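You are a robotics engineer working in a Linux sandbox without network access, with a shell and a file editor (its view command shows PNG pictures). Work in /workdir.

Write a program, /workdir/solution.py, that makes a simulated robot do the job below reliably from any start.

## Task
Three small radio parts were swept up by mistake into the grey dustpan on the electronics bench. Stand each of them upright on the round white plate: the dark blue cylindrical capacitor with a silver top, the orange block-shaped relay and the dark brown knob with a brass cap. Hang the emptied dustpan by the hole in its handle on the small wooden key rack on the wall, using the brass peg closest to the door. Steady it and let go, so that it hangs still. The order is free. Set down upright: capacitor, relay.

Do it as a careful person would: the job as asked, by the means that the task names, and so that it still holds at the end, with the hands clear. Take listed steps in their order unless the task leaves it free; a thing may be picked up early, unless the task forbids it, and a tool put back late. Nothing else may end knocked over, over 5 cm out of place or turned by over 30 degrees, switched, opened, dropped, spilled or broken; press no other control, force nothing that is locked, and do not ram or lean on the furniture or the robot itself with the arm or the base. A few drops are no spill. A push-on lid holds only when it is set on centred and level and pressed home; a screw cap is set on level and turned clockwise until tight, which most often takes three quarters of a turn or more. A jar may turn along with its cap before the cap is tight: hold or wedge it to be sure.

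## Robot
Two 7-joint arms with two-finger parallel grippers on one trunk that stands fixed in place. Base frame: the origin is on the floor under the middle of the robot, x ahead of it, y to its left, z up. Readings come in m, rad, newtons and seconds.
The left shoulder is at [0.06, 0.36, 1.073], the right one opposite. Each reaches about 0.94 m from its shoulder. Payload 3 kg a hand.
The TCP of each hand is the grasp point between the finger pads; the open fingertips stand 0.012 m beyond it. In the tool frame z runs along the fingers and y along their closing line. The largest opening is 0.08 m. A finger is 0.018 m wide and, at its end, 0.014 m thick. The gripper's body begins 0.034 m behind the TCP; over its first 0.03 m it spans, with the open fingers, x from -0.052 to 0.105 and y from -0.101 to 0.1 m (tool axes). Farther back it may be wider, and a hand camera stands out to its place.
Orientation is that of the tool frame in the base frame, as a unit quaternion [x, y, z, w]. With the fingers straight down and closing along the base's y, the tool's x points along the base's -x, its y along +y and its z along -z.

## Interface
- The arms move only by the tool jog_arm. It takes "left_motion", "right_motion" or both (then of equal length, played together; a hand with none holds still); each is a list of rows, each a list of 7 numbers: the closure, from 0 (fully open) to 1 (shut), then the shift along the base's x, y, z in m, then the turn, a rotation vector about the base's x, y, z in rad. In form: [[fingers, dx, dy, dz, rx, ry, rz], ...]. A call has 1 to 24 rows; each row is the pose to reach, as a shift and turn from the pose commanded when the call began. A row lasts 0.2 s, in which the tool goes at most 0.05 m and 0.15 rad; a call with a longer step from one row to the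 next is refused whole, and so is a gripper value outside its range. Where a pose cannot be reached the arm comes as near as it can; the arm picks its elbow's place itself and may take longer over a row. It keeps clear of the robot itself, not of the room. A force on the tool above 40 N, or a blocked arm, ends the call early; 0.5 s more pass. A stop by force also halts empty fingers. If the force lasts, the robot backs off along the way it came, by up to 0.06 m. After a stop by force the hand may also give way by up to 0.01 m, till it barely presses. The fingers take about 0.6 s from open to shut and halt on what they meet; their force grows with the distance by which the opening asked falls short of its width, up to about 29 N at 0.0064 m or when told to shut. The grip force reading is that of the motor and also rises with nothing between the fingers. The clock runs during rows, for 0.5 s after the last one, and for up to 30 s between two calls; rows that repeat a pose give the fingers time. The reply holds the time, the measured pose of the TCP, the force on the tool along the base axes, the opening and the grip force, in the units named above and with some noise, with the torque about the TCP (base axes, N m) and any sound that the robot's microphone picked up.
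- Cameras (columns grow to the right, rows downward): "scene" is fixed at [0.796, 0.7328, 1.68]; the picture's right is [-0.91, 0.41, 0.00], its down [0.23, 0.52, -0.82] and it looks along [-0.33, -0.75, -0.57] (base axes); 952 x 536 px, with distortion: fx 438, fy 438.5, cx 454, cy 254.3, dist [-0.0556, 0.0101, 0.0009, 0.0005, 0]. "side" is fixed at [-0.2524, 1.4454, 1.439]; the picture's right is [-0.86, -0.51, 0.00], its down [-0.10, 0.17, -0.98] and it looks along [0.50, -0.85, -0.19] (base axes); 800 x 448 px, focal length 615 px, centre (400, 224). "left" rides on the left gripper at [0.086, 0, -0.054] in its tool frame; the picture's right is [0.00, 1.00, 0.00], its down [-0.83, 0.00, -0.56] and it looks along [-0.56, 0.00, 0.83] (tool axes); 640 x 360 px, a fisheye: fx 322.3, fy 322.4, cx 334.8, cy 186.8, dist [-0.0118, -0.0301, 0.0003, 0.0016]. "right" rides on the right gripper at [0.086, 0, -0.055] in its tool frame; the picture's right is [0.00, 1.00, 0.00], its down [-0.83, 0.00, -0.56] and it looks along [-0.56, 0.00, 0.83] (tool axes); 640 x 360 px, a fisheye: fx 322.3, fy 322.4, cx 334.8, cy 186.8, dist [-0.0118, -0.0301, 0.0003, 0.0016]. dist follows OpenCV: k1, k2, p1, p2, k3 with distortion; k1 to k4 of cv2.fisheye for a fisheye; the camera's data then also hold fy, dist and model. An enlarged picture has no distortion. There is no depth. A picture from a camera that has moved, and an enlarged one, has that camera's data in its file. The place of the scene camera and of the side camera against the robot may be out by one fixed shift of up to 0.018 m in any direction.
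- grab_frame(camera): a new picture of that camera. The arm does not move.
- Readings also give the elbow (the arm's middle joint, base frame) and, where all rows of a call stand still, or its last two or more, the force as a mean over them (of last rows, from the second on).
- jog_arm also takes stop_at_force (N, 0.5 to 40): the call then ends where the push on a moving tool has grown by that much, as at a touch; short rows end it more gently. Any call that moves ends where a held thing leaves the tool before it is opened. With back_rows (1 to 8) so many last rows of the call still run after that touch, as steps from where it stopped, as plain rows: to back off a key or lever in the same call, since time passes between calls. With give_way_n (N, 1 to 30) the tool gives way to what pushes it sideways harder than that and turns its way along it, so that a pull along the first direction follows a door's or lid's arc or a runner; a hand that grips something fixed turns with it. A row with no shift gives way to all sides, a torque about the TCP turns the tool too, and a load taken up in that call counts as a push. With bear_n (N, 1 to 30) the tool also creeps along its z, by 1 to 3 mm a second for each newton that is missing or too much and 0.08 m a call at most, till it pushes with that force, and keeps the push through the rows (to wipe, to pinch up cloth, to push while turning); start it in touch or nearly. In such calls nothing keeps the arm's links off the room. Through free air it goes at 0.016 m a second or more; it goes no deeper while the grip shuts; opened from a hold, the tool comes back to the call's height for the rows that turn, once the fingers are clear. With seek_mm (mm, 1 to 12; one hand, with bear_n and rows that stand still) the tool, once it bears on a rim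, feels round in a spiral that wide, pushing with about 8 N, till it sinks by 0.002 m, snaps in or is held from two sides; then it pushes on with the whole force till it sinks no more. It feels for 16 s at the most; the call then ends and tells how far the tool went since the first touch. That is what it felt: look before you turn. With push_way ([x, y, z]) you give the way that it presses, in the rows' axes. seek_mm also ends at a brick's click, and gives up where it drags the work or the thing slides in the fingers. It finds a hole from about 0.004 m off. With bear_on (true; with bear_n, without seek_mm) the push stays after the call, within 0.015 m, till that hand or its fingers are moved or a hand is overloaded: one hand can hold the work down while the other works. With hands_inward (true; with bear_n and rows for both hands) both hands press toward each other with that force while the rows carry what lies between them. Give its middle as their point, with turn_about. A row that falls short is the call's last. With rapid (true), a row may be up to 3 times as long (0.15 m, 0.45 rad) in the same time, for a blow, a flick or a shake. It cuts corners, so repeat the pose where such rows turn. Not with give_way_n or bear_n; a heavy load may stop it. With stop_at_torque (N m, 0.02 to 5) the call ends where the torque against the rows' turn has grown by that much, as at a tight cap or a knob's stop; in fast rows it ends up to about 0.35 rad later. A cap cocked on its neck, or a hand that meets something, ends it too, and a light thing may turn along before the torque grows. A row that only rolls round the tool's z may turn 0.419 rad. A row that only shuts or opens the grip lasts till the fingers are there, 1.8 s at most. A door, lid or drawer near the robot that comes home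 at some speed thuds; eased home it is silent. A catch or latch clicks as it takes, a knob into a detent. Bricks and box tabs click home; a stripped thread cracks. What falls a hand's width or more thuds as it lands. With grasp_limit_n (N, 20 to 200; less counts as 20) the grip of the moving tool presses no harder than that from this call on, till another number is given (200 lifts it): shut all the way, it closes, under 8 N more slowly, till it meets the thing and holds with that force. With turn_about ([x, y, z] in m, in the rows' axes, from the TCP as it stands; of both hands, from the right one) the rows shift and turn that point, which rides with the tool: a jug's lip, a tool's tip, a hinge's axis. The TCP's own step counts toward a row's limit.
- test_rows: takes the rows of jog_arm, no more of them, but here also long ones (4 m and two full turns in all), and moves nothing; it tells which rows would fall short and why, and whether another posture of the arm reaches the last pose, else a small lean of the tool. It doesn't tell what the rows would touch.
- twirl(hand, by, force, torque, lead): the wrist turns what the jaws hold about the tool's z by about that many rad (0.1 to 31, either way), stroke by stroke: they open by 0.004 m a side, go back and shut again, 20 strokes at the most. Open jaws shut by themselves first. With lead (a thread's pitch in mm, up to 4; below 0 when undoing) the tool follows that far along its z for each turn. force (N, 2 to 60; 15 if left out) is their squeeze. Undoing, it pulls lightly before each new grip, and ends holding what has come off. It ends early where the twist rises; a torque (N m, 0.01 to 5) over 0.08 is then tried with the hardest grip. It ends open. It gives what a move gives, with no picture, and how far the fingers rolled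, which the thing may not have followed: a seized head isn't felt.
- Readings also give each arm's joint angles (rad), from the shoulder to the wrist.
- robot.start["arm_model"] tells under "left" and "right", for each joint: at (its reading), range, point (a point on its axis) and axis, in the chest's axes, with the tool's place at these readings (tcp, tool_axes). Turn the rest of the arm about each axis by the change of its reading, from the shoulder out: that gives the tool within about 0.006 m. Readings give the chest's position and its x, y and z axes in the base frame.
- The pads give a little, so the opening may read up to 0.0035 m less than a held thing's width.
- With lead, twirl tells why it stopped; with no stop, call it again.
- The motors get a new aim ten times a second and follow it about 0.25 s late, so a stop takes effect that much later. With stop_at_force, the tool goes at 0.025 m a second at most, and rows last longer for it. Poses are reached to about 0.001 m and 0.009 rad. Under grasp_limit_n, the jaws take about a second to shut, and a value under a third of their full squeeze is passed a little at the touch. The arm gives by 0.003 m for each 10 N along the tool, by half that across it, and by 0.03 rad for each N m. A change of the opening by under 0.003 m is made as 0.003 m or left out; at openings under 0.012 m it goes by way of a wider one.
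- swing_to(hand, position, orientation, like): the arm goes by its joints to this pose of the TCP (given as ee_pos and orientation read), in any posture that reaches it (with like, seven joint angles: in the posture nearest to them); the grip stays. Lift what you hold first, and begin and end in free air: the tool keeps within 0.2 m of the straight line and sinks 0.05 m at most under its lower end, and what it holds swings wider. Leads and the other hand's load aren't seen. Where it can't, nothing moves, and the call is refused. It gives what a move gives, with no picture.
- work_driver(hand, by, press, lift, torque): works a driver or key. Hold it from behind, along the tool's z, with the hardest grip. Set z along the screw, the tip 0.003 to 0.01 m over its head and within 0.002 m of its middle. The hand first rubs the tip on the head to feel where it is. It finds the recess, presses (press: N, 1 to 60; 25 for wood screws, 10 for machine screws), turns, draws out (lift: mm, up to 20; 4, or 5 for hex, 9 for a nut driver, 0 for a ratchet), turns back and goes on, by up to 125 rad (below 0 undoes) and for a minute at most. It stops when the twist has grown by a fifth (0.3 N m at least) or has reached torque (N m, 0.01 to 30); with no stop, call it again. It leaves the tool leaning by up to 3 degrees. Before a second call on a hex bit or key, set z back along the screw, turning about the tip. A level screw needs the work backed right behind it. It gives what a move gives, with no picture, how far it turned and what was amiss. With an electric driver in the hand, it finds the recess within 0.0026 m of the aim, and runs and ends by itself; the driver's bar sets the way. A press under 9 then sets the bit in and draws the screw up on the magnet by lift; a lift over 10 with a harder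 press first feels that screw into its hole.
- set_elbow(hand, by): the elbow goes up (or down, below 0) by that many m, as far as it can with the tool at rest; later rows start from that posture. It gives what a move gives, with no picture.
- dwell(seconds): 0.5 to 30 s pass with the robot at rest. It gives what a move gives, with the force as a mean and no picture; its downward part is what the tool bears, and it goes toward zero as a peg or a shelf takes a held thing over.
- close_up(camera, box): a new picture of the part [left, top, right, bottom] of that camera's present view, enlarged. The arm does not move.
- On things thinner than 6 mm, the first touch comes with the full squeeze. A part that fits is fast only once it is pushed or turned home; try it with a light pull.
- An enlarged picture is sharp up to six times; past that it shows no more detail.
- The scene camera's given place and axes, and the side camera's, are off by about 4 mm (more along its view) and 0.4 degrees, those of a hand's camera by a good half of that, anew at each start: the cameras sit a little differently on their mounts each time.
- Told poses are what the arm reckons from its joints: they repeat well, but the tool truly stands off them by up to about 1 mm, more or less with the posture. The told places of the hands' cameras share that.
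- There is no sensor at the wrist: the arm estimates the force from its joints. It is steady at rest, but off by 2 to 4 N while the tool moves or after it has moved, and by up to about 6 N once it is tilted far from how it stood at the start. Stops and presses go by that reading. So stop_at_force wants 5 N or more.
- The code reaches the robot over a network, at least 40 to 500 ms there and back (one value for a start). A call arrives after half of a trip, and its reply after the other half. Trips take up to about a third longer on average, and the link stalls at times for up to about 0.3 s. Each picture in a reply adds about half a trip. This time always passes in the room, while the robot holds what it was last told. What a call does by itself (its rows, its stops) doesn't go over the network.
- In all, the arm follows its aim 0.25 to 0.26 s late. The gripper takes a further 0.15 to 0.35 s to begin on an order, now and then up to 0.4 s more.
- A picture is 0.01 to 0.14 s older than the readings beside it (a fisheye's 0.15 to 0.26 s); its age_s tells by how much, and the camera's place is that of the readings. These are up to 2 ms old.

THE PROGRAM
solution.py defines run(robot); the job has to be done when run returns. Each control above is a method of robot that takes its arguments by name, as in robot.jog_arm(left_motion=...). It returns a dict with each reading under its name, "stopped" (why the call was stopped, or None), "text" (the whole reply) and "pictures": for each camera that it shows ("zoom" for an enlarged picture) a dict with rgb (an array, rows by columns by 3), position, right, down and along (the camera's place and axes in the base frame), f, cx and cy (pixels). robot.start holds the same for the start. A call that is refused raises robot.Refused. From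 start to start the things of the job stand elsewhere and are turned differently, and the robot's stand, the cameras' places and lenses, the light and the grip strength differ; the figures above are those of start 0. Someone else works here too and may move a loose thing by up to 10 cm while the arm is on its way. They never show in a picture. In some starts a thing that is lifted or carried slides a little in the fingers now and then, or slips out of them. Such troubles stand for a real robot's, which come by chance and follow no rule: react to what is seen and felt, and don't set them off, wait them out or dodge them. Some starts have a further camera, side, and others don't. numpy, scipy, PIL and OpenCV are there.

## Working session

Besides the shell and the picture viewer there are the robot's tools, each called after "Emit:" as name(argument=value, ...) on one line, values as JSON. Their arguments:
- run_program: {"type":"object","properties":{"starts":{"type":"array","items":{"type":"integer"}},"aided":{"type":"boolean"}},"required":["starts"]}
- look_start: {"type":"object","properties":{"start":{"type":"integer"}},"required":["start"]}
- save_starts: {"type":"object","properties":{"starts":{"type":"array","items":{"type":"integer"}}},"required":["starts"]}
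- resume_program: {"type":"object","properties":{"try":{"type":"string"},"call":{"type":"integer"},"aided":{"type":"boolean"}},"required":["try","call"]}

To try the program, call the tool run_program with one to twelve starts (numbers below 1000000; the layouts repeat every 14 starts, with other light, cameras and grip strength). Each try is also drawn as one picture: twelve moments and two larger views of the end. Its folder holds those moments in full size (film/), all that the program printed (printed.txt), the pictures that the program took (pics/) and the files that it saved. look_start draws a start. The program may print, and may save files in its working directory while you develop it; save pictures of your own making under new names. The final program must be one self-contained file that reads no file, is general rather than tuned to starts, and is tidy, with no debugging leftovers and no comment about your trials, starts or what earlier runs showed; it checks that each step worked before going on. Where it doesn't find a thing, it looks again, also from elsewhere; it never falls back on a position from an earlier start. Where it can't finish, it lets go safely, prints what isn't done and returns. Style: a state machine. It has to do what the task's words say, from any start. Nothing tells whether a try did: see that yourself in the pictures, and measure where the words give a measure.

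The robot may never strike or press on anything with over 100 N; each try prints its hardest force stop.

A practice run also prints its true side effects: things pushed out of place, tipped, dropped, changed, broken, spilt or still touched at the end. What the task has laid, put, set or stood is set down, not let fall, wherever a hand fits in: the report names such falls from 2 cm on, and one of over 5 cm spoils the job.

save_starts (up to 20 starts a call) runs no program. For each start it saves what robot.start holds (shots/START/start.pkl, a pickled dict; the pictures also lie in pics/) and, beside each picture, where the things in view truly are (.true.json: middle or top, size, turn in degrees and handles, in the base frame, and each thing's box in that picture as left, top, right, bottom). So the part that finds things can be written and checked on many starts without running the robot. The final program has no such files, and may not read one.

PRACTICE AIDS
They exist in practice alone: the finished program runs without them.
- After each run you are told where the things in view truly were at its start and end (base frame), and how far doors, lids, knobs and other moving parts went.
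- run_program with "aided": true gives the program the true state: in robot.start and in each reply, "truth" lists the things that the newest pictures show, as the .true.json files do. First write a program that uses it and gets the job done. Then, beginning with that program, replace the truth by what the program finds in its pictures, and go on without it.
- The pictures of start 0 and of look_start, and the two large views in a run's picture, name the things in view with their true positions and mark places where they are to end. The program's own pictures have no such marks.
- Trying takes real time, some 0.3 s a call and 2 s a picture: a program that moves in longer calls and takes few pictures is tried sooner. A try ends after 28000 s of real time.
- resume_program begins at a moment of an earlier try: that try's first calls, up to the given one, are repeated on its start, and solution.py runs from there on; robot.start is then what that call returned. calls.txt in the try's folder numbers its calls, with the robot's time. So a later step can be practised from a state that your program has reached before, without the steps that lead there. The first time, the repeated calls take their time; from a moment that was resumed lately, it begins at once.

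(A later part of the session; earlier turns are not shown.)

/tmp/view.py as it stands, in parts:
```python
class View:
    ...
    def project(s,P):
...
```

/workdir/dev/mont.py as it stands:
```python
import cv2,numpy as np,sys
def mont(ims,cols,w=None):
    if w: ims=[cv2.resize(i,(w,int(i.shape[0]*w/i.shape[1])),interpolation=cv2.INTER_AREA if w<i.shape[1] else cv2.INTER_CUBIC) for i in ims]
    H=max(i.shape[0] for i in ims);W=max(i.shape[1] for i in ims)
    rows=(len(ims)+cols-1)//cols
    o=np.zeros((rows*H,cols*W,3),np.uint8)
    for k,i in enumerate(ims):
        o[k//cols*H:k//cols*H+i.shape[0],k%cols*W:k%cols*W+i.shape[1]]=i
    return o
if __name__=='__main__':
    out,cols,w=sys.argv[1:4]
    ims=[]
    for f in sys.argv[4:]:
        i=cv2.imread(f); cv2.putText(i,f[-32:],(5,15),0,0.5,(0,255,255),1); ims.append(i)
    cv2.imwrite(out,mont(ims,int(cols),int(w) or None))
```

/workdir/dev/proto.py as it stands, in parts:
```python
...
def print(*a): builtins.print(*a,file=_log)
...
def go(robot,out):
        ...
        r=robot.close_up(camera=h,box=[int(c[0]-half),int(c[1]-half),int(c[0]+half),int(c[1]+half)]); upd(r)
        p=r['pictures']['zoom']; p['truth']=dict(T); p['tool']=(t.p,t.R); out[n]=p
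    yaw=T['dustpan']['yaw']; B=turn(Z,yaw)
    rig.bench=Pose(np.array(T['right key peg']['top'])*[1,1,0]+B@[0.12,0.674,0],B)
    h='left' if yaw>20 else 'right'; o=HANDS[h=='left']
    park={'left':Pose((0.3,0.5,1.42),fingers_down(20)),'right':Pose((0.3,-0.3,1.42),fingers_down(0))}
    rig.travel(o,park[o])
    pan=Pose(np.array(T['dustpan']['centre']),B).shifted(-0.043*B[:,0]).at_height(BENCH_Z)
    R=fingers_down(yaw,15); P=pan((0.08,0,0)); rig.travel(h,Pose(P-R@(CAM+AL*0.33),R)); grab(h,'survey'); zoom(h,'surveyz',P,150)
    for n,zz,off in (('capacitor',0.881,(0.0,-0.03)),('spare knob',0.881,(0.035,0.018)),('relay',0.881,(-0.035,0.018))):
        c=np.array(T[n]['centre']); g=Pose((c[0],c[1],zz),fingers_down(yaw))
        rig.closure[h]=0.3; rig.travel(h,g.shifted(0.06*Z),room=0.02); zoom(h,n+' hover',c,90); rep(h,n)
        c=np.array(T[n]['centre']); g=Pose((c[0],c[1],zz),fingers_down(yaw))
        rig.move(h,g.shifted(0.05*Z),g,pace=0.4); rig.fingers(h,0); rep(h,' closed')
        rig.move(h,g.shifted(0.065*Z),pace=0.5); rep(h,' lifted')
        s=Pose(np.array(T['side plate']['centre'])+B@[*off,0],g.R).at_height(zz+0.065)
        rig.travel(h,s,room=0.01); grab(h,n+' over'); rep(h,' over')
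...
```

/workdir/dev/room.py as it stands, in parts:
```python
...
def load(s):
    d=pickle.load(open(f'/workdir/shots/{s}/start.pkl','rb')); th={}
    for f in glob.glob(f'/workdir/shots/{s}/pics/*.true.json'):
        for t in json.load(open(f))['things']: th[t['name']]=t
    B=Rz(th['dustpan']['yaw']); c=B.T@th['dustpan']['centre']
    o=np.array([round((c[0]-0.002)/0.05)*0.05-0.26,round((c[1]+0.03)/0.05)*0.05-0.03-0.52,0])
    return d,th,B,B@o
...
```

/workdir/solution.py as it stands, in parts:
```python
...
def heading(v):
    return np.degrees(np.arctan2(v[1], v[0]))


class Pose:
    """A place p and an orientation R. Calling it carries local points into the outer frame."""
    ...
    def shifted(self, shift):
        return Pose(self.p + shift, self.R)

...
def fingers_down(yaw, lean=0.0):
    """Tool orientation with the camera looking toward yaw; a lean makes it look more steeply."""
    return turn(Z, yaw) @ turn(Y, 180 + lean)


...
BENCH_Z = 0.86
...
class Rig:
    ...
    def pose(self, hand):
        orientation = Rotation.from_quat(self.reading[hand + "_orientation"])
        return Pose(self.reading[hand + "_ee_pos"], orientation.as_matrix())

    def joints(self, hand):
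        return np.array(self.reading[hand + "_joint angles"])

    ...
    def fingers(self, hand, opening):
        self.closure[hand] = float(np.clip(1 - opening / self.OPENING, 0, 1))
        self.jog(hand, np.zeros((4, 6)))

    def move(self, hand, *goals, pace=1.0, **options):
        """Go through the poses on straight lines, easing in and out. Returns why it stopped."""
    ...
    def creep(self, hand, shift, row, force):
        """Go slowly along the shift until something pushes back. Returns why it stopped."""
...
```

Emit:
run_program(starts=[1,2,3,4,5,6,7,8,9,10,12,13], aided=true)

```text
start 1: the program ran to its end; ended at 159 s after 81 calls; force stops 0; side effects: none; picture: runs/006_start1/film.png
truly, at the start (base frame, m): capacitor middle [0.481, 0.297, 0.876], turned 135.0 degrees; side plate middle [0.617, 0.074, 0.87], turned -141.0 degrees; relay middle [0.565, 0.381, 0.876], turned 135.0 degrees; spare knob middle [0.509, 0.354, 0.872], turned 135.0 degrees; dustpan middle [0.482, 0.299, 0.892], turned 45.0 degrees; right key peg top [0.639, -0.229, 1.333], turned -135.0 degrees
truly, at the end (base frame, m): capacitor middle [0.638, 0.053, 0.879], turned 135.0 degrees; side plate middle [0.617, 0.074, 0.87], turned -141.0 degrees; relay middle [0.579, 0.062, 0.877], turned 135.0 degrees; spare knob middle [0.629, 0.112, 0.874], turned 135.0 degrees; dustpan middle [0.634, -0.223, 1.17], turned 133.0 degrees; right key peg top [0.639, -0.229, 1.333], turned -135.0 degrees
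truly, parts that move: test fan rotor turns from 0 (shut) to 360 (open) degrees: -0 at the start, -0 to -0 on the way, -0 at the end; supply switch turns from 0 (shut) to 50 (open) degrees: -0 at the start, -0 to -0 on the way, -0 at the end; supply voltage dial turns from 0 (shut) to 120 (open) degrees: 0 at the start, 0 to 0 on the way, 0 at the end; oscilloscope switch turns from 0 (shut) to 50 (open) degrees: -0 at the start, -0 to -0 on the way, -0 at the end; oscilloscope gain dial turns from 0 (shut) to 120 (open) degrees: 0 at the start, 0 to 0 on the way, 0 at the end; oscilloscope source dial turns from 0 (shut) to 90 (open) degrees: 0 at the start, 0 to 0 on the way, 0 at the end

start 2: the program ran to its end; ended at 145 s after 81 calls; force stops 0; side effects: none; picture: runs/006_start2/film.png
truly, at the start (base frame, m): capacitor middle [0.516, 0.262, 0.876], turned 135.0 degrees; side plate middle [0.682, 0.01, 0.87], turned -139.0 degrees; relay middle [0.6, 0.345, 0.876], turned 135.0 degrees; spare knob middle [0.544, 0.318, 0.872], turned 135.0 degrees; dustpan middle [0.518, 0.263, 0.892], turned 45.0 degrees; right key peg top [0.675, -0.264, 1.333], turned -135.0 degrees
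truly, at the end (base frame, m): capacitor middle [0.703, -0.012, 0.879], turned 136.0 degrees; side plate middle [0.682, 0.01, 0.87], turned -139.0 degrees; relay middle [0.645, -0.002, 0.877], turned 135.0 degrees; spare knob middle [0.695, 0.048, 0.874], turned 135.0 degrees; dustpan middle [0.669, -0.258, 1.17], turned 134.0 degrees; right key peg top [0.675, -0.264, 1.333], turned -135.0 degrees
truly, parts that move: test fan rotor turns from 0 (shut) to 360 (open) degrees: -0 at the start, -0 to -0 on the way, -0 at the end; supply switch turns from 0 (shut) to 50 (open) degrees: -0 at the start, -0 to -0 on the way, -0 at the end; supply voltage dial turns from 0 (shut) to 120 (open) degrees: 0 at the start, 0 to 0 on the way, 0 at the end; oscilloscope switch turns from 0 (shut) to 50 (open) degrees: -0 at the start, -0 to -0 on the way, -0 at the end; oscilloscope gain dial turns from 0 (shut) to 120 (open) degrees: 0 at the start, 0 to 0 on the way, 0 at the end; oscilloscope source dial turns from 0 (shut) to 90 (open) degrees: 0 at the start, 0 to 0 on the way, 0 at the end; electronics bench right cable door turns from 0 (shut) to 100 (open) degrees: 0 at the start, 0 to 0 on the way, 0 at the end

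start 3: the program ran to its end; ended at 159 s after 74 calls; force stops 0; side effects: dustpan is still touched; picture: runs/006_start3/film.png
truly, at the start (base frame, m): capacitor middle [0.551, 0.297, 0.876], turned 135.0 degrees; side plate middle [0.735, 0.034, 0.87], turned 133.0 degrees; relay middle [0.635, 0.381, 0.876], turned 135.0 degrees; spare knob middle [0.58, 0.354, 0.872], turned 135.0 degrees; dustpan middle [0.553, 0.299, 0.892], turned 45.0 degrees; right key peg top [0.71, -0.229, 1.333], turned -135.0 degrees
truly, at the end (base frame, m): capacitor middle [0.756, 0.013, 0.879], turned 135.0 degrees; side plate middle [0.735, 0.034, 0.87], turned 133.0 degrees; relay middle [0.698, 0.023, 0.877], turned 135.0 degrees; spare knob middle [0.747, 0.071, 0.874], turned 135.0 degrees; dustpan middle [0.707, -0.224, 1.174], turned 137.0 degrees; right key peg top [0.71, -0.229, 1.333], turned -135.0 degrees
truly, parts that move: test fan rotor turns from 0 (shut) to 360 (open) degrees: -0 at the start, -0 to -0 on the way, -0 at the end; supply switch turns from 0 (shut) to 50 (open) degrees: -0 at the start, -0 to -0 on the way, -0 at the end; supply voltage dial turns from 0 (shut) to 120 (open) degrees: 0 at the start, 0 to 0 on the way, 0 at the end; oscilloscope gain dial turns from 0 (shut) to 120 (open) degrees: 0 at the start, 0 to 0 on the way, 0 at the end; oscilloscope source dial turns from 0 (shut) to 90 (open) degrees: 0 at the start, 0 to 0 on the way, 0 at the end

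start 4: the program ran to its end; ended at 45 s after 22 calls; force stops 0; side effects: radioknob is still touched; dustpan is still touched; picture: runs/006_start4/film.png
truly, at the start (base frame, m): capacitor middle [0.55, -0.08, 0.876], turned 90.0 degrees; side plate middle [0.499, -0.339, 0.87], turned -99.0 degrees; relay middle [0.669, -0.08, 0.876], turned 90.0 degrees; spare knob middle [0.61, -0.06, 0.872], turned 90.0 degrees; dustpan middle [0.552, -0.08, 0.892], turned 0.0 degrees; right key peg top [0.29, -0.564, 1.333], turned -180.0 degrees
truly, at the end (base frame, m): capacitor middle [0.501, -0.37, 0.879], turned 90.0 degrees; side plate middle [0.499, -0.339, 0.87], turned -99.0 degrees; relay middle [0.521, -0.192, 0.925], turned 180.0 degrees; spare knob middle [0.493, -0.195, 0.927], turned 164.0 degrees; dustpan middle [0.522, -0.159, 0.935], turned 90.0 degrees; right key peg top [0.29, -0.564, 1.333], turned -180.0 degrees; supply switch middle [0.735, -0.244, 0.893], turned to -0.0 degrees (shut 0.0, open 50.0); test fan rotor middle [0.75, -0.318, 1.041], turned to -0.0 degrees (shut 0.0, open 360.0); bench power supply middle [0.745, -0.357, 0.974], turned -180.0 degrees; supply voltage dial middle [0.805, -0.248, 0.915], turned to 0.0 degrees (shut 0.0, open 120.0); bench power supply cord middle [0.731, -0.55, 0.894]; bench power supply plug middle [0.72, -0.588, 1.0], turned -180.0 degrees
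truly, parts that move: test fan rotor turns from 0 (shut) to 360 (open) degrees: -0 at the start, -0 to -0 on the way, -0 at the end; supply switch turns from 0 (shut) to 50 (open) degrees: -0 at the start, -0 to -0 on the way, -0 at the end; supply voltage dial turns from 0 (shut) to 120 (open) degrees: 0 at the start, 0 to 0 on the way, 0 at the end; oscilloscope switch turns from 0 (shut) to 50 (open) degrees: -0 at the start, -0 to -0 on the way, -0 at the end; oscilloscope gain dial turns from 0 (shut) to 120 (open) degrees: 0 at the start, 0 to 0 on the way, 0 at the end

start 5: the program ran to its end; ended at 127 s after 73 calls; force stops 0; side effects: dustpan is still touched; picture: runs/006_start5/film.png
truly, at the start (base frame, m): capacitor middle [0.481, 0.155, 0.876], turned 135.0 degrees; side plate middle [0.634, -0.09, 0.87], turned -134.0 degrees; relay middle [0.565, 0.239, 0.876], turned 135.0 degrees; spare knob middle [0.509, 0.212, 0.872], turned 135.0 degrees; dustpan middle [0.482, 0.157, 0.892], turned 45.0 degrees; right key peg top [0.639, -0.371, 1.333], turned -135.0 degrees
truly, at the end (base frame, m): capacitor middle [0.656, -0.111, 0.879], turned 135.0 degrees; side plate middle [0.634, -0.09, 0.87], turned -134.0 degrees; relay middle [0.598, -0.101, 0.877], turned 135.0 degrees; spare knob middle [0.647, -0.052, 0.874], turned 135.0 degrees; dustpan middle [0.638, -0.37, 1.176], turned -141.0 degrees; right key peg top [0.639, -0.371, 1.333], turned -135.0 degrees
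truly, parts that move: test fan rotor turns from 0 (shut) to 360 (open) degrees: -0 at the start, -0 to -0 on the way, -0 at the end; supply switch turns from 0 (shut) to 50 (open) degrees: -0 at the start, -0 to -0 on the way, -0 at the end; supply voltage dial turns from 0 (shut) to 120 (open) degrees: 0 at the start, 0 to 0 on the way, 0 at the end; oscilloscope switch turns from 0 (shut) to 50 (open) degrees: -0 at the start, -0 to -0 on the way, -0 at the end; oscilloscope gain dial turns from 0 (shut) to 120 (open) degrees: 0 at the start, 0 to 0 on the way, 0 at the end; oscilloscope source dial turns from 0 (shut) to 90 (open) degrees: 0 at the start, 0 to 0 on the way, 0 at the end

start 6: the program ran to its end; ended at 140 s after 81 calls; force stops 0; side effects: none; picture: runs/006_start6/film.png
truly, at the start (base frame, m): capacitor middle [0.551, 0.226, 0.876], turned 135.0 degrees; side plate middle [0.687, 0.011, 0.87], turned -48.0 degrees; relay middle [0.635, 0.31, 0.876], turned 135.0 degrees; spare knob middle [0.58, 0.283, 0.872], turned 135.0 degrees; dustpan middle [0.553, 0.228, 0.892], turned 45.0 degrees; right key peg top [0.71, -0.3, 1.333], turned -135.0 degrees
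truly, at the end (base frame, m): capacitor middle [0.709, -0.01, 0.879], turned 136.0 degrees; side plate middle [0.687, 0.011, 0.87], turned -48.0 degrees; relay middle [0.65, -0.001, 0.877], turned 135.0 degrees; spare knob middle [0.7, 0.049, 0.874], turned 135.0 degrees; dustpan middle [0.704, -0.293, 1.17], turned 134.0 degrees; right key peg top [0.71, -0.3, 1.333], turned -135.0 degrees
truly, parts that move: test fan rotor turns from 0 (shut) to 360 (open) degrees: -0 at the start, -0 to -0 on the way, -0 at the end; supply switch turns from 0 (shut) to 50 (open) degrees: -0 at the start, -0 to -0 on the way, -0 at the end; supply voltage dial turns from 0 (shut) to 120 (open) degrees: 0 at the start, 0 to 0 on the way, 0 at the end; oscilloscope switch turns from 0 (shut) to 50 (open) degrees: -0 at the start, -0 to -0 on the way, -0 at the end; oscilloscope gain dial turns from 0 (shut) to 120 (open) degrees: 0 at the start, 0 to 0 on the way, 0 at the end; oscilloscope source dial turns from 0 (shut) to 90 (open) degrees: 0 at the start, 0 to 0 on the way, 0 at the end

start 7: the program ran to its end; ended at 43 s after 23 calls; force stops 0; side effects: none; picture: runs/006_start7/film.png
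truly, at the start (base frame, m): capacitor middle [0.445, 0.262, 0.876], turned 135.0 degrees; side plate middle [0.576, 0.028, 0.87], turned -45.0 degrees; relay middle [0.529, 0.345, 0.876], turned 135.0 degrees; spare knob middle [0.474, 0.318, 0.872], turned 135.0 degrees; dustpan middle [0.447, 0.263, 0.892], turned 45.0 degrees; right key peg top [0.604, -0.264, 1.333], turned -135.0 degrees
truly, at the end (base frame, m): capacitor middle [0.597, 0.008, 0.879], turned 134.0 degrees; side plate middle [0.576, 0.028, 0.87], turned -45.0 degrees; relay middle [0.529, 0.345, 0.876], turned 135.0 degrees; spare knob middle [0.497, 0.268, 0.872], turned 135.0 degrees; dustpan middle [0.447, 0.263, 0.892], turned 45.0 degrees; right key peg top [0.604, -0.264, 1.333], turned -135.0 degrees; supply switch middle [0.692, 0.276, 0.893], turned to -0.0 degrees (shut 0.0, open 50.0); supply voltage dial middle [0.745, 0.323, 0.915], turned to 0.0 degrees (shut 0.0, open 120.0); test fan rotor middle [0.756, 0.234, 1.041], turned to -0.0 degrees (shut 0.0, open 360.0); bench power supply middle [0.779, 0.203, 0.974], turned -135.0 degrees; oscilloscope switch middle [0.826, 0.468, 0.898], turned to -0.0 degrees (shut 0.0, open 50.0); oscilloscope gain dial middle [0.836, 0.472, 0.975], turned to 0.0 degrees (shut 0.0, open 120.0); bench power supply cord middle [0.906, 0.057, 0.894]; bench power supply plug middle [0.925, 0.023, 1.0], turned -135.0 degrees
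truly, parts that move: test fan rotor turns from 0 (shut) to 360 (open) degrees: -0 at the start, -0 to -0 on the way, -0 at the end; supply switch turns from 0 (shut) to 50 (open) degrees: -0 at the start, -0 to -0 on the way, -0 at the end; supply voltage dial turns from 0 (shut) to 120 (open) degrees: 0 at the start, 0 to 0 on the way, 0 at the end; oscilloscope switch turns from 0 (shut) to 50 (open) degrees: -0 at the start, -0 to -0 on the way, -0 at the end; oscilloscope gain dial turns from 0 (shut) to 120 (open) degrees: 0 at the start, 0 to 0 on the way, 0 at the end

start 8: the program ran to its end; ended at 182 s after 81 calls; force stops 0; side effects: none; picture: runs/006_start8/film.png
truly, at the start (base frame, m): capacitor middle [0.516, 0.262, 0.876], turned 135.0 degrees; side plate middle [0.683, 0.018, 0.87], turned 157.0 degrees; relay middle [0.6, 0.345, 0.876], turned 135.0 degrees; spare knob middle [0.544, 0.318, 0.872], turned 135.0 degrees; dustpan middle [0.518, 0.263, 0.892], turned 45.0 degrees; right key peg top [0.675, -0.264, 1.333], turned -135.0 degrees
truly, at the end (base frame, m): capacitor middle [0.704, -0.004, 0.879], turned 135.0 degrees; side plate middle [0.683, 0.019, 0.87], turned 157.0 degrees; relay middle [0.646, 0.008, 0.877], turned 135.0 degrees; spare knob middle [0.611, 0.271, 0.872], turned 138.0 degrees; dustpan middle [0.512, 0.256, 0.892], turned 45.0 degrees; right key peg top [0.675, -0.264, 1.333], turned -135.0 degrees
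truly, parts that move: test fan rotor turns from 0 (shut) to 360 (open) degrees: -0 at the start, -0 to -0 on the way, -0 at the end; supply switch turns from 0 (shut) to 50 (open) degrees: -0 at the start, -0 to -0 on the way, -0 at the end; supply voltage dial turns from 0 (shut) to 120 (open) degrees: 0 at the start, 0 to 0 on the way, 0 at the end; oscilloscope switch turns from 0 (shut) to 50 (open) degrees: -0 at the start, -0 to -0 on the way, -0 at the end; oscilloscope gain dial turns from 0 (shut) to 120 (open) degrees: 0 at the start, 0 to 0 on the way, 0 at the end; oscilloscope source dial turns from 0 (shut) to 90 (open) degrees: 0 at the start, 0 to 0 on the way, 0 at the end

start 9: the program ran to its end; ended at 149 s after 81 calls; force stops 0; side effects: relay tipped; picture: runs/006_start9/film.png
truly, at the start (base frame, m): capacitor middle [0.481, 0.297, 0.876], turned 135.0 degrees; side plate middle [0.634, 0.062, 0.87], turned -141.0 degrees; relay middle [0.565, 0.381, 0.876], turned 135.0 degrees; spare knob middle [0.509, 0.354, 0.872], turned 135.0 degrees; dustpan middle [0.482, 0.299, 0.892], turned 45.0 degrees; right key peg top [0.639, -0.229, 1.333], turned -135.0 degrees
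truly, at the end (base frame, m): capacitor middle [0.655, 0.04, 0.879], turned 136.0 degrees; side plate middle [0.634, 0.062, 0.87], turned -141.0 degrees; relay middle [0.34, 0.336, 0.87], turned -153.0 degrees; spare knob middle [0.646, 0.099, 0.874], turned 145.0 degrees; dustpan middle [0.633, -0.223, 1.17], turned 135.0 degrees; right key peg top [0.639, -0.229, 1.333], turned -135.0 degrees
truly, parts that move: test fan rotor turns from 0 (shut) to 360 (open) degrees: -0 at the start, -0 to -0 on the way, -0 at the end; supply switch turns from 0 (shut) to 50 (open) degrees: -0 at the start, -0 to -0 on the way, -0 at the end; supply voltage dial turns from 0 (shut) to 120 (open) degrees: 0 at the start, 0 to 0 on the way, 0 at the end; oscilloscope switch turns from 0 (shut) to 50 (open) degrees: -0 at the start, -0 to -0 on the way, -0 at the end; oscilloscope gain dial turns from 0 (shut) to 120 (open) degrees: 0 at the start, 0 to 0 on the way, 0 at the end; oscilloscope source dial turns from 0 (shut) to 90 (open) degrees: 0 at the start, 0 to 0 on the way, 0 at the end

start 10: the program ran to its end; ended at 139 s after 74 calls; force stops 0; side effects: dustpan is still touched; picture: runs/006_start10/film.png
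truly, at the start (base frame, m): capacitor middle [0.445, 0.262, 0.876], turned 135.0 degrees; side plate middle [0.626, 0.006, 0.87], turned -27.0 degrees; relay middle [0.529, 0.345, 0.876], turned 135.0 degrees; spare knob middle [0.474, 0.318, 0.872], turned 135.0 degrees; dustpan middle [0.447, 0.263, 0.892], turned 45.0 degrees; right key peg top [0.604, -0.264, 1.333], turned -135.0 degrees
truly, at the end (base frame, m): capacitor middle [0.647, -0.016, 0.879], turned 135.0 degrees; side plate middle [0.626, 0.006, 0.87], turned -27.0 degrees; relay middle [0.588, -0.006, 0.877], turned 134.0 degrees; spare knob middle [0.638, 0.044, 0.874], turned 135.0 degrees; dustpan middle [0.603, -0.263, 1.176], turned 131.0 degrees; right key peg top [0.604, -0.264, 1.333], turned -135.0 degrees
truly, parts that move: test fan rotor turns from 0 (shut) to 360 (open) degrees: -0 at the start, -0 to -0 on the way, -0 at the end; supply switch turns from 0 (shut) to 50 (open) degrees: -0 at the start, -0 to -0 on the way, -0 at the end; supply voltage dial turns from 0 (shut) to 120 (open) degrees: 0 at the start, 0 to 0 on the way, 0 at the end; oscilloscope switch turns from 0 (shut) to 50 (open) degrees: -0 at the start, -0 to -0 on the way, -0 at the end; oscilloscope gain dial turns from 0 (shut) to 120 (open) degrees: 0 at the start, 0 to 0 on the way, 0 at the end; oscilloscope source dial turns from 0 (shut) to 90 (open) degrees: 0 at the start, 0 to 0 on the way, 0 at the end

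start 12: the program ran to its end; ended at 152 s after 81 calls; force stops 0; side effects: none; picture: runs/006_start12/film.png
truly, at the start (base frame, m): capacitor middle [0.445, 0.332, 0.876], turned 135.0 degrees; side plate middle [0.598, 0.134, 0.87], turned -40.0 degrees; relay middle [0.529, 0.416, 0.876], turned 135.0 degrees; spare knob middle [0.474, 0.389, 0.872], turned 135.0 degrees; dustpan middle [0.447, 0.334, 0.892], turned 45.0 degrees; right key peg top [0.604, -0.194, 1.333], turned -135.0 degrees
truly, at the end (base frame, m): capacitor middle [0.619, 0.112, 0.879], turned 135.0 degrees; side plate middle [0.598, 0.134, 0.87], turned -40.0 degrees; relay middle [0.561, 0.123, 0.877], turned 135.0 degrees; spare knob middle [0.609, 0.171, 0.874], turned 135.0 degrees; dustpan middle [0.598, -0.188, 1.17], turned 134.0 degrees; right key peg top [0.604, -0.194, 1.333], turned -135.0 degrees
truly, parts that move: test fan rotor turns from 0 (shut) to 360 (open) degrees: -0 at the start, -0 to -0 on the way, -0 at the end; supply switch turns from 0 (shut) to 50 (open) degrees: -0 at the start, -0 to -0 on the way, -0 at the end; supply voltage dial turns from 0 (shut) to 120 (open) degrees: 0 at the start, 0 to 0 on the way, 0 at the end; oscilloscope switch turns from 0 (shut) to 50 (open) degrees: -0 at the start, -0 to -0 on the way, -0 at the end; oscilloscope gain dial turns from 0 (shut) to 120 (open) degrees: 0 at the start, 0 to 0 on the way, 0 at the end; oscilloscope source dial turns from 0 (shut) to 90 (open) degrees: 0 at the start, 0 to 0 on the way, 0 at the end

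start 13: the program ran to its end; ended at 134 s after 74 calls; force stops 0; side effects: dustpan is still touched; picture: runs/006_start13/film.png
truly, at the start (base frame, m): capacitor middle [0.516, 0.332, 0.876], turned 135.0 degrees; side plate middle [0.675, 0.129, 0.87], turned 129.0 degrees; relay middle [0.6, 0.416, 0.876], turned 135.0 degrees; spare knob middle [0.544, 0.389, 0.872], turned 135.0 degrees; dustpan middle [0.518, 0.334, 0.892], turned 45.0 degrees; right key peg top [0.675, -0.194, 1.333], turned -135.0 degrees
truly, at the end (base frame, m): capacitor middle [0.696, 0.107, 0.879], turned 135.0 degrees; side plate middle [0.675, 0.129, 0.87], turned 130.0 degrees; relay middle [0.637, 0.118, 0.877], turned 135.0 degrees; spare knob middle [0.687, 0.167, 0.874], turned 135.0 degrees; dustpan middle [0.674, -0.193, 1.176], turned -152.0 degrees; right key peg top [0.675, -0.194, 1.333], turned -135.0 degrees
truly, parts that move: test fan rotor turns from 0 (shut) to 360 (open) degrees: -0 at the start, -0 to -0 on the way, -0 at the end; supply switch turns from 0 (shut) to 50 (open) degrees: -0 at the start, -0 to -0 on the way, -0 at the end; supply voltage dial turns from 0 (shut) to 120 (open) degrees: 0 at the start, 0 to 0 on the way, 0 at the end; oscilloscope switch turns from 0 (shut) to 50 (open) degrees: -0 at the start, -0 to -0 on the way, -0 at the end; oscilloscope gain dial turns from 0 (shut) to 120 (open) degrees: 0 at the start, 0 to 0 on the way, 0 at the end; oscilloscope source dial turns from 0 (shut) to 90 (open) degrees: 0 at the start, 0 to 0 on the way, 0 at the end
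```

```bash
cd /workdir; f(){ echo "== $1"; sed -n "$2" runs/006_start$1/log.txt | grep -v "^route\|^    {" | sed "s/'size.*'yaw'/yaw/; s/'name': //; s/stopped in row/STOP/; s/'foot_top_z.*handles'//; s/: the force on the tool changed.*//" | cut -c1-200; }; f 4 '15,$p'; f 7 '15,$p' | tail -6; f 8 '/^spare knob/,/^relay/p' ; f 9 '/^relay/,/^pan closed/p'; for s in 8 3 5 13; do f $s '/^pan closed/,/^in /p' | grep -v "moved"; done
```

```text
== 4
      moved relay [0.522, -0.219, 0.877] 169.0 18
      moved spare knob [0.492, -0.209, 0.875] 161.0 18
      moved dustpan [0.527, -0.194, 0.904] 79.0 18
 touch 27.0 [ 0.4986 -0.3693  0.8956] [-1.2 -0.3  3.2] 0.0195 29.9 STOP 4 (right hand)
      moved capacitor [0.501, -0.37, 0.879] 90.0 0
      moved relay [0.522, -0.211, 0.877] 169.0 18
      moved spare knob [0.493, -0.201, 0.875] 161.0 18
      moved dustpan [0.527, -0.186, 0.904] 79.0 18
 open 28.8 [ 0.4987 -0.3691  0.8957] [0.2 0.6 3. ] 0.0355 0.1  []
      moved relay [0.522, -0.21, 0.874] 169.0 0
      moved spare knob [0.492, -0.201, 0.871] 161.0 0
      moved dustpan [0.528, -0.178, 0.892] 79.0 0
      moved relay [0.522, -0.206, 0.874] 169.0 0
      moved spare knob [0.493, -0.197, 0.871] 160.0 0
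      moved dustpan [0.529, -0.175, 0.892] 79.0 0
spare knob 34.8 [ 0.4917 -0.2003  0.9401] [-0.6 -0.2  0.6] 0.0556 0.1  []
      moved relay [0.524, -0.199, 0.874] 169.0 1
      moved spare knob [0.494, -0.193, 0.871] 161.0 2
      moved dustpan [0.53, -0.17, 0.892] 79.0 1
 closed 43.3 [ 0.4935 -0.1979  0.8829] [ 0.1 -0.8  5.7] 0.0255 29.8  []
      moved relay [0.521, -0.192, 0.925] 180.0 14
      moved spare knob [0.493, -0.195, 0.927] 164.0 9
      moved dustpan [0.522, -0.159, 0.935] 90.0 14
 lifted 45.1 [ 0.4923 -0.1972  0.9443] [-0.4  0.  -1.6] 0.0187 29.8  []
TROUBLE the right hand has no free way
== 7
spare knob 34.3 [0.4737 0.3182 0.941 ] [ 0.1 -0.1  0.7] 0.056 0.1  []
 closed 39.1 [0.474  0.3178 0.8813] [ 0.7 -0.5  0.1] 0.0162 29.2  []
      moved spare knob [0.474, 0.319, 0.937] 135.0 0
 lifted 41.1 [0.4743 0.3186 0.9459] [ 0.6  2.5 -0.6] 0.0162 29.3  []
TROUBLE the left hand was stopped: STOP 5 (left hand): the held thing left the tool; the commanded pose is now the measured one
== 8
spare knob 41.3 [0.544  0.3182 0.9412] [-0.5  1.3  0.1] 0.0558 0.1  []
      moved spare knob [0.617, 0.277, 0.872] 138.0 0
 closed 47.2 [0.5442 0.3179 0.8809] [-2.   0.4  1.1] 0.0 11.9  []
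 lifted 49.5 [0.5439 0.3182 0.946 ] [0.5 0.1 0. ] 0.0 12.4  []
 over 52.9 [0.6951 0.0553 0.9461] [-0.1  2.1 -0.8] 0.0 12.3  []
 touch 60.9 [0.6947 0.0552 0.8785] [-1.   0.7  3.3] 0.0 12.1 STOP 20 (left hand)
 open 63.0 [0.6946 0.0552 0.8786] [-0.2  0.4  1. ] 0.0158 0.0  []
relay 72.6 [0.6004 0.345  0.941 ] [-0.4 -0.2 -1.8] 0.0561 0.0  []
== 9
relay 59.8 [0.5652 0.3809 0.9414] [1.  0.6 1.5] 0.056 0.1  []
 closed 64.1 [0.5653 0.3811 0.8809] [-0.8  1.6  1.9] 0.0282 43.3  []
      moved relay [0.541, 0.353, 0.874] 143.0 90
 lifted 65.7 [0.5647 0.3813 0.9461] [1.1 1.4 0.7] 0.0 31.7 STOP 6 (left hand): the held thing left the tool; the commanded pose is now the measured one []
 over 69.5 [0.5967 0.05   0.9458] [0.  1.7 1.6] 0.0 31.6  []
 touch 76.3 [0.5963 0.0495 0.8784] [-0.4  1.1  3.5] 0.0 31.9 STOP 20 (left hand)
 open 78.0 [0.5963 0.0495 0.8784] [-0.5  1.   2.9] 0.016 0.1  []
pan closed 113.3 [0.4191 0.2363 0.9069] [-0.6 -0.9  0.5] 0.0221 43.1  []
== 8
pan closed 137.1 [0.4556 0.1999 0.9071] [-1.3 -0.4  4.3] 0.0218 23.7  []
pan lifted 140.1 [0.4553 0.2    0.9678] [ 0.5  0.4 -0.5] 0.0 19.0 STOP 7 (right hand): the held thing left the tool; the commanded pose is now the measured one []
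{'dustpan', 'centre': [0.512, 0.256, 0.892], yaw: 45.0, 'tilt': 0, : [[0.428, 0.173, 0.909]]}
pan front 152.8 [ 0.5693 -0.2147  1.2833] [0.5 0.1 2.5] 0.0 18.8  []
{'dustpan', 'centre': [0.512, 0.256, 0.892], yaw: 45.0, 'tilt': 0, : [[0.428, 0.173, 0.909]]} [ 0.714 -0.25  -0.052  2.236 -1.627  1.468 -1.152]
pan near 157.5 [ 0.6391 -0.2277  1.2716] [-0.8 -0.2  2.4] 0.0 18.7  []
in 164.8 [ 0.6704 -0.2588  1.2619] [ 0.1 -0.5  2.6] 0.0 18.6  []
== 3
pan closed 131.4 [0.4902 0.2361 0.9074] [1.5 1.8 0.4] 0.0221 20.5  []
pan lifted 134.9 [0.4896 0.2358 0.9763] [ 1.9 -0.8 -1.2] 0.0221 21.0  []
{'dustpan', 'centre': [0.547, 0.293, 0.937], yaw: 45.0, 'tilt': 16, : [[0.469, 0.216, 0.986]]}
pan front 146.7 [ 0.6043 -0.1795  1.2838] [-0.3 -0.9 -5.9] 0.0221 21.3  []
{'dustpan', 'centre': [0.615, -0.188, 1.195], yaw: 125.0, 'tilt': 88, : [[0.605, -0.179, 1.314]]} [ 0.365 -0.108  0.29   2.082 -1.595  1.435 -1.154]
pan near 150.7 [ 0.6744 -0.1928  1.2706] [-2.7 -2.1 -3.8] 0.0221 20.5  []
in 157.1 [ 0.7003 -0.2181  1.2634] [-2.1 -1.7 -4.6] 0.0221 21.1 STOP 22 (right hand)
== 5
pan closed 105.4 [0.4191 0.0943 0.9069] [-1.4  2.5  0.9] 0.022 22.6  []
pan lifted 108.2 [0.4194 0.094  0.9772] [ 0.7  1.6 -5.1] 0.022 21.7  []
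{'dustpan', 'centre': [0.477, 0.151, 0.938], yaw: 45.0, 'tilt': 16, : [[0.4, 0.074, 0.987]]}
pan front 119.4 [ 0.5331 -0.3222  1.2831] [-2.   2.6 -5. ] 0.022 21.8  []
{'dustpan', 'centre': [0.549, -0.339, 1.196], yaw: -46.0, 'tilt': 95, : [[0.53, -0.319, 1.313]]} [ 0.665 -0.536 -0.173  2.491 -1.754  1.361 -1.175]
pan near 122.3 [ 0.6029 -0.3342  1.2716] [-1.6  0.9 -6.3] 0.022 22.0  []
in 127.1 [ 0.6273 -0.3587  1.2647] [-2.9  1.3 -4.8] 0.022 21.8 STOP 20 (right hand)
== 13
pan closed 106.9 [0.4553 0.271  0.9073] [-0.4  1.   0.7] 0.0221 25.7  []
pan lifted 110.4 [0.4552 0.2713 0.9761] [ 0.5  0.3 -0.4] 0.0221 25.7  []
{'dustpan', 'centre': [0.513, 0.33, 0.942], yaw: 45.0, 'tilt': 13, : [[0.434, 0.251, 0.985]]}
pan front 125.0 [ 0.5692 -0.1447  1.2839] [-2.1  0.3  0.4] 0.0221 25.3  []
{'dustpan', 'centre': [0.581, -0.155, 1.196], yaw: 31.0, 'tilt': 90, : [[0.568, -0.143, 1.315]]} [ 0.693 -0.112  0.087  2.089 -1.557  1.562 -1.157]
pan near 128.0 [ 0.639  -0.1583  1.2711] [-2.6  0.9 -1.1] 0.0221 26.6  []
in 133.2 [ 0.6632 -0.1822  1.2641] [-2.5  1.3  1.7] 0.0221 26.3 STOP 21 (right hand)
```

```bash
cd /workdir && f(){ echo "== $1"; sed -n "$2" runs/006_start$1/log.txt | grep -v "^    {" | sed "s/'size.*'yaw'/yaw/; s/'name': //; s/stopped in row/STOP/; s/'foot_top_z.*handles'//; s/: the force on the tool changed.*//" | cut -c1-200; }; f 4 '1,14p'; for s in 1 2 6 9 10 12; do f $s '/^pan lifted/,/^pan near/p' | grep -v "moved\|^route\|^pan [fn]"; done; grep -h "^{" runs/006_start{1,2,6,9,12}/log.txt | sed "s/.*'yaw': //; s/'foot.*//" | tr -d '\n'; python3 dev/mont.py view/a.png 2 800 runs/006_start{3,5}/pics/$(true)*_right.png >/dev/null; python3 - <<'E'
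import pickle,sys,cv2,numpy as np
sys.path.insert(0,'/workdir/dev')
from mont import mont
ims=[]
for s in (3,5,13,9):
    d=pickle.load(open(f'runs/006_start{s}/out.pkl','rb'))
    ims+=[np.ascontiguousarray(d[n]['rgb'][...,::-1]) for n in ('held0','held1','held2')]
cv2.imwrite('view/a.png',mont(ims,3,500))
E
```

```text
== 4
route left 0 0.156
route right 0 0.047
route right 0 0.063
capacitor 11.8 [ 0.5497 -0.0794  0.9413] [-0.8 -0.1  2.4] 0.056 0.0  []
 closed 16.1 [ 0.5501 -0.0803  0.881 ] [-1.4 -1.4  2.1] 0.0195 30.3  []
      moved capacitor [0.549, -0.081, 0.941] 90.0 0
 lifted 17.9 [ 0.5495 -0.0806  0.9461] [0.4 0.2 1.8] 0.0195 30.1  []
route right 59 0.007
      moved capacitor [0.5, -0.369, 0.941] 90.0 1
      moved relay [0.521, -0.224, 0.874] 169.0 0
      moved spare knob [0.491, -0.216, 0.871] 161.0 0
      moved dustpan [0.527, -0.193, 0.892] 79.0 0
 over 23.8 [ 0.4995 -0.3686  0.9459] [ 0.3 -0.6  0.9] 0.0195 29.7  []
      moved capacitor [0.499, -0.369, 0.891] 90.0 1
== 1
pan lifted 123.9 [0.4187 0.236  0.9766] [-0.3  0.7 -1.9] 0.022 39.6  []
{'dustpan', 'centre': [0.482, 0.298, 0.962], yaw: 45.0, 'tilt': 0, : [[0.397, 0.214, 0.979]]}
{'dustpan', 'centre': [0.53, -0.177, 1.194], yaw: 135.0, 'tilt': 78, : [[0.536, -0.182, 1.314]]} [ 0.644 -0.265  0.124  2.25  -1.545  1.539 -1.157]
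== 2
pan lifted 113.8 [0.4555 0.1996 0.9761] [ 2.  -1.  -2.7] 0.022 36.9  []
{'dustpan', 'centre': [0.519, 0.262, 0.961], yaw: 45.0, 'tilt': 0, : [[0.435, 0.178, 0.977]]}
{'dustpan', 'centre': [0.567, -0.213, 1.194], yaw: 134.0, 'tilt': 78, : [[0.573, -0.219, 1.314]]} [ 0.684 -0.257 -0.028  2.239 -1.625  1.45  -1.15 ]
== 6
pan lifted 110.5 [0.4896 0.1648 0.977 ] [ 0.4 -0.3 -4.3] 0.022 39.0  []
{'dustpan', 'centre': [0.552, 0.228, 0.962], yaw: 45.0, 'tilt': 0, : [[0.468, 0.144, 0.979]]}
{'dustpan', 'centre': [0.602, -0.247, 1.194], yaw: 134.0, 'tilt': 78, : [[0.607, -0.253, 1.314]]} [ 0.419 -0.225  0.098  2.204 -1.653  1.311 -1.145]
== 9
pan lifted 116.3 [0.4188 0.2352 0.9769] [-0.4 -1.1 -3.7] 0.0221 43.0  []
{'dustpan', 'centre': [0.481, 0.299, 0.963], yaw: 45.0, 'tilt': 1, : [[0.397, 0.215, 0.979]]}
{'dustpan', 'centre': [0.53, -0.175, 1.194], yaw: 133.0, 'tilt': 77, : [[0.536, -0.182, 1.313]]} [ 0.775 -0.262  0.01   2.246 -1.562  1.571 -1.15 ]
== 10
pan lifted 117.2 [0.335  0.3399 0.9772] [-1.2  0.8 -2.5] 0.0221 28.4  []
{'dustpan', 'centre': [0.392, 0.4, 0.945], yaw: 47.0, 'tilt': 11, : [[0.315, 0.317, 0.985]]}
{'dustpan', 'centre': [0.509, -0.226, 1.196], yaw: 132.0, 'tilt': 89, : [[0.498, -0.216, 1.315]]} [ 0.658 -0.422  0.105  2.402 -1.545  1.524 -1.162]
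== 12
pan lifted 117.8 [0.3834 0.2705 0.9765] [-0.9  0.2 -3.2] 0.022 43.0  []
{'dustpan', 'centre': [0.446, 0.333, 0.961], yaw: 45.0, 'tilt': 0, : [[0.362, 0.249, 0.979]]}
{'dustpan', 'centre': [0.496, -0.142, 1.194], yaw: 135.0, 'tilt': 78, : [[0.502, -0.147, 1.314]]} [ 0.686 -0.26   0.201  2.241 -1.487  1.635 -1.155]
45.0, 'tilt': 0, 135.0, 'tilt': 78, 135.0, 'tilt': 78, 133.0, 'tilt': 79, 133.0, 'tilt': 79, 133.0, 'tilt': 79, 45.0, 'tilt': 0, 134.0, 'tilt': 78, 134.0, 'tilt': 78, 134.0, 'tilt': 78, 134.0, 'tilt': 78, 134.0, 'tilt': 78, 45.0, 'tilt': 0, 134.0, 'tilt': 78, 135.0, 'tilt': 78, 134.0, 'tilt': 79, 134.0, 'tilt': 79, 134.0, 'tilt': 79, 45.0, 'tilt': 1, 133.0, 'tilt': 77, 136.0, 'tilt': 78, 135.0, 'tilt': 79, 135.0, 'tilt': 79, 135.0, 'tilt': 79, 45.0, 'tilt': 0, 135.0, 'tilt': 78, 135.0, 'tilt': 78, 134.0, 'tilt': 79, 134.0, 'tilt': 79, 134.0, 'tilt': 79, 
```

View /workdir/view/a.png

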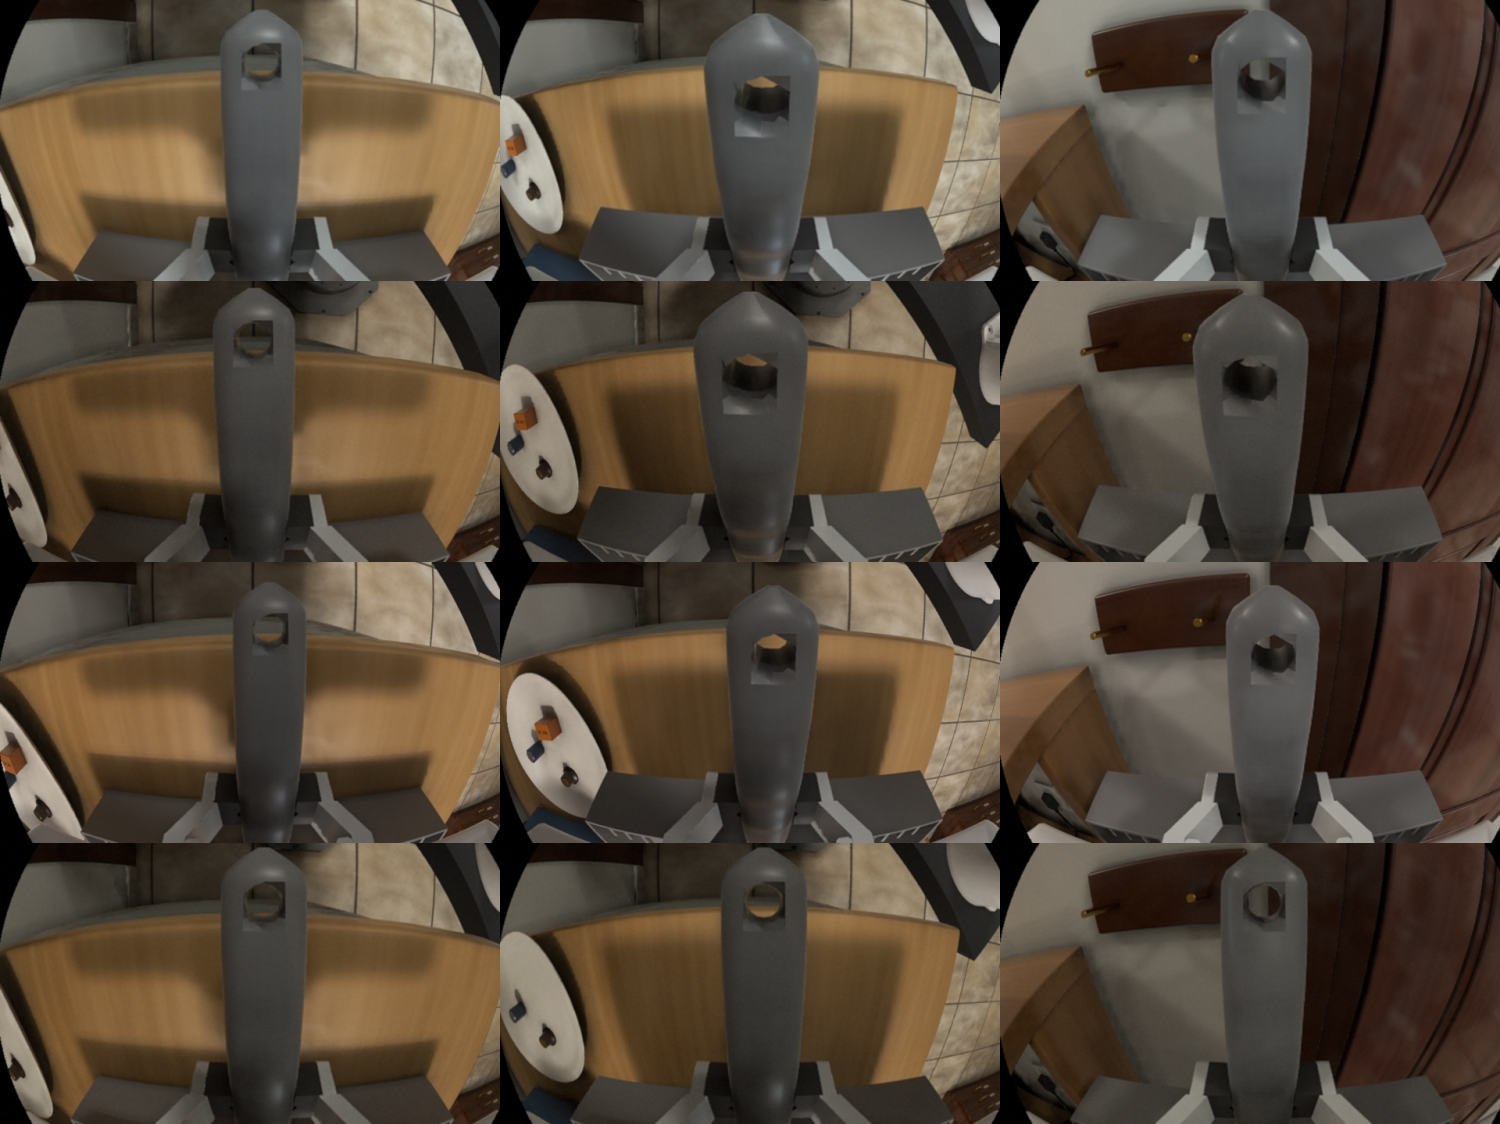

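```bash
cd /workdir && python3 - <<'E'
s=open('dev/proto.py').read()
head=s[:s.index("    R=fingers_down(yaw,15); P=pan")]
open('dev/head.py','w').write(head)
open('dev/exp1.py','w').write(head+'''
    S=rig.bench((0.47,-0.17,BENCH_Z)); psi=-160
    rig.move(h,Pose(S+0.25*Z,fingers_down(0))); rig.move(h,Pose(S+0.2*Z,fingers_down(psi))); rig.fingers(h,0.02)
    for lean in (0,-20,-25,-30,-40,45,55,60,70,80):
        R=fingers_down(psi,lean); rig.move(h,Pose(S+0.1*Z,R)); 
        rig.creep(h,-0.1*Z,0.004,5); rig.move(h,rig.pose(h).shifted(0.006*Z)); rig.creep(h,-0.012*Z,0.001,5)
        a=np.radians(abs(lean)); print('LEAN',lean,round(rig.pose(h).p[2]-BENCH_Z,4),round(0.012*np.cos(a)+0.009*np.sin(a),4),rig.joints(h),bool(rig.reading['stopped']))
        rig.move(h,Pose(S+0.1*Z,R))
    rig.move(h,Pose(rig.bench((0.3,0.1,1.15)),fingers_down(psi))); rig.move(h,Pose(rig.bench((0.3,0.1,1.15)),fingers_down(-60))); 
    v=View(robot.start['pictures']['side']); d=rig.pose(h).p-v.o; rig.fingers(h,0.04)
    for k,a in enumerate((0,90)):
        rig.move(h,Pose(rig.bench((0.3,0.1,1.3)),fingers_down(heading(d)+a))); c=v.project(rig.pose(h).p+0.09*Z)
        p=robot.close_up(camera='side',box=[int(c[0]-130),int(c[1]-73),int(c[0]+130),int(c[1]+73)])['pictures']['zoom']; p['tool']=(rig.pose(h).p,rig.pose(h).R); out[f'hand{k}']=p
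''')
E
cat src/10* src/20* src/30* src/40* /tmp/view.py dev/exp1.py > solution.py
```

```text
(no output)
```

Emit:
run_program(starts=[0], aided=true)

```text
start 0: the program ran to its end; ended at 170 s after 72 calls; force stops 0; side effects: none; picture: runs/007_start0/film.png
truly, at the start (base frame, m): capacitor middle [0.516, 0.262, 0.876], turned 135.0 degrees; side plate middle [0.668, 0.025, 0.87], turned 37.0 degrees; relay middle [0.6, 0.345, 0.876], turned 135.0 degrees; spare knob middle [0.544, 0.318, 0.872], turned 135.0 degrees; dustpan middle [0.518, 0.263, 0.892], turned 45.0 degrees; right key peg top [0.675, -0.264, 1.333], turned -135.0 degrees
truly, at the end (base frame, m): capacitor middle [0.517, 0.262, 0.876], turned 135.0 degrees; side plate middle [0.668, 0.025, 0.87], turned 37.0 degrees; relay middle [0.6, 0.344, 0.875], turned 135.0 degrees; spare knob middle [0.546, 0.319, 0.872], turned 135.0 degrees; dustpan middle [0.519, 0.264, 0.892], turned 45.0 degrees; right key peg top [0.675, -0.264, 1.333], turned -135.0 degrees
truly, parts that move: oscilloscope gain dial turns from 0 (shut) to 120 (open) degrees: 0 at the start, 0 to 0 on the way, 0 at the end; oscilloscope source dial turns from 0 (shut) to 90 (open) degrees: 0 at the start, 0 to 0 on the way, 0 at the end; supply voltage dial turns from 0 (shut) to 120 (open) degrees: 0 at the start, 0 to 0 on the way, 0 at the end; test fan rotor turns from 0 (shut) to 360 (open) degrees: -0 at the start, -0 to -0 on the way, -0 at the end; supply switch turns from 0 (shut) to 50 (open) degrees: -0 at the start, -0 to -0 on the way, -0 at the end
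```

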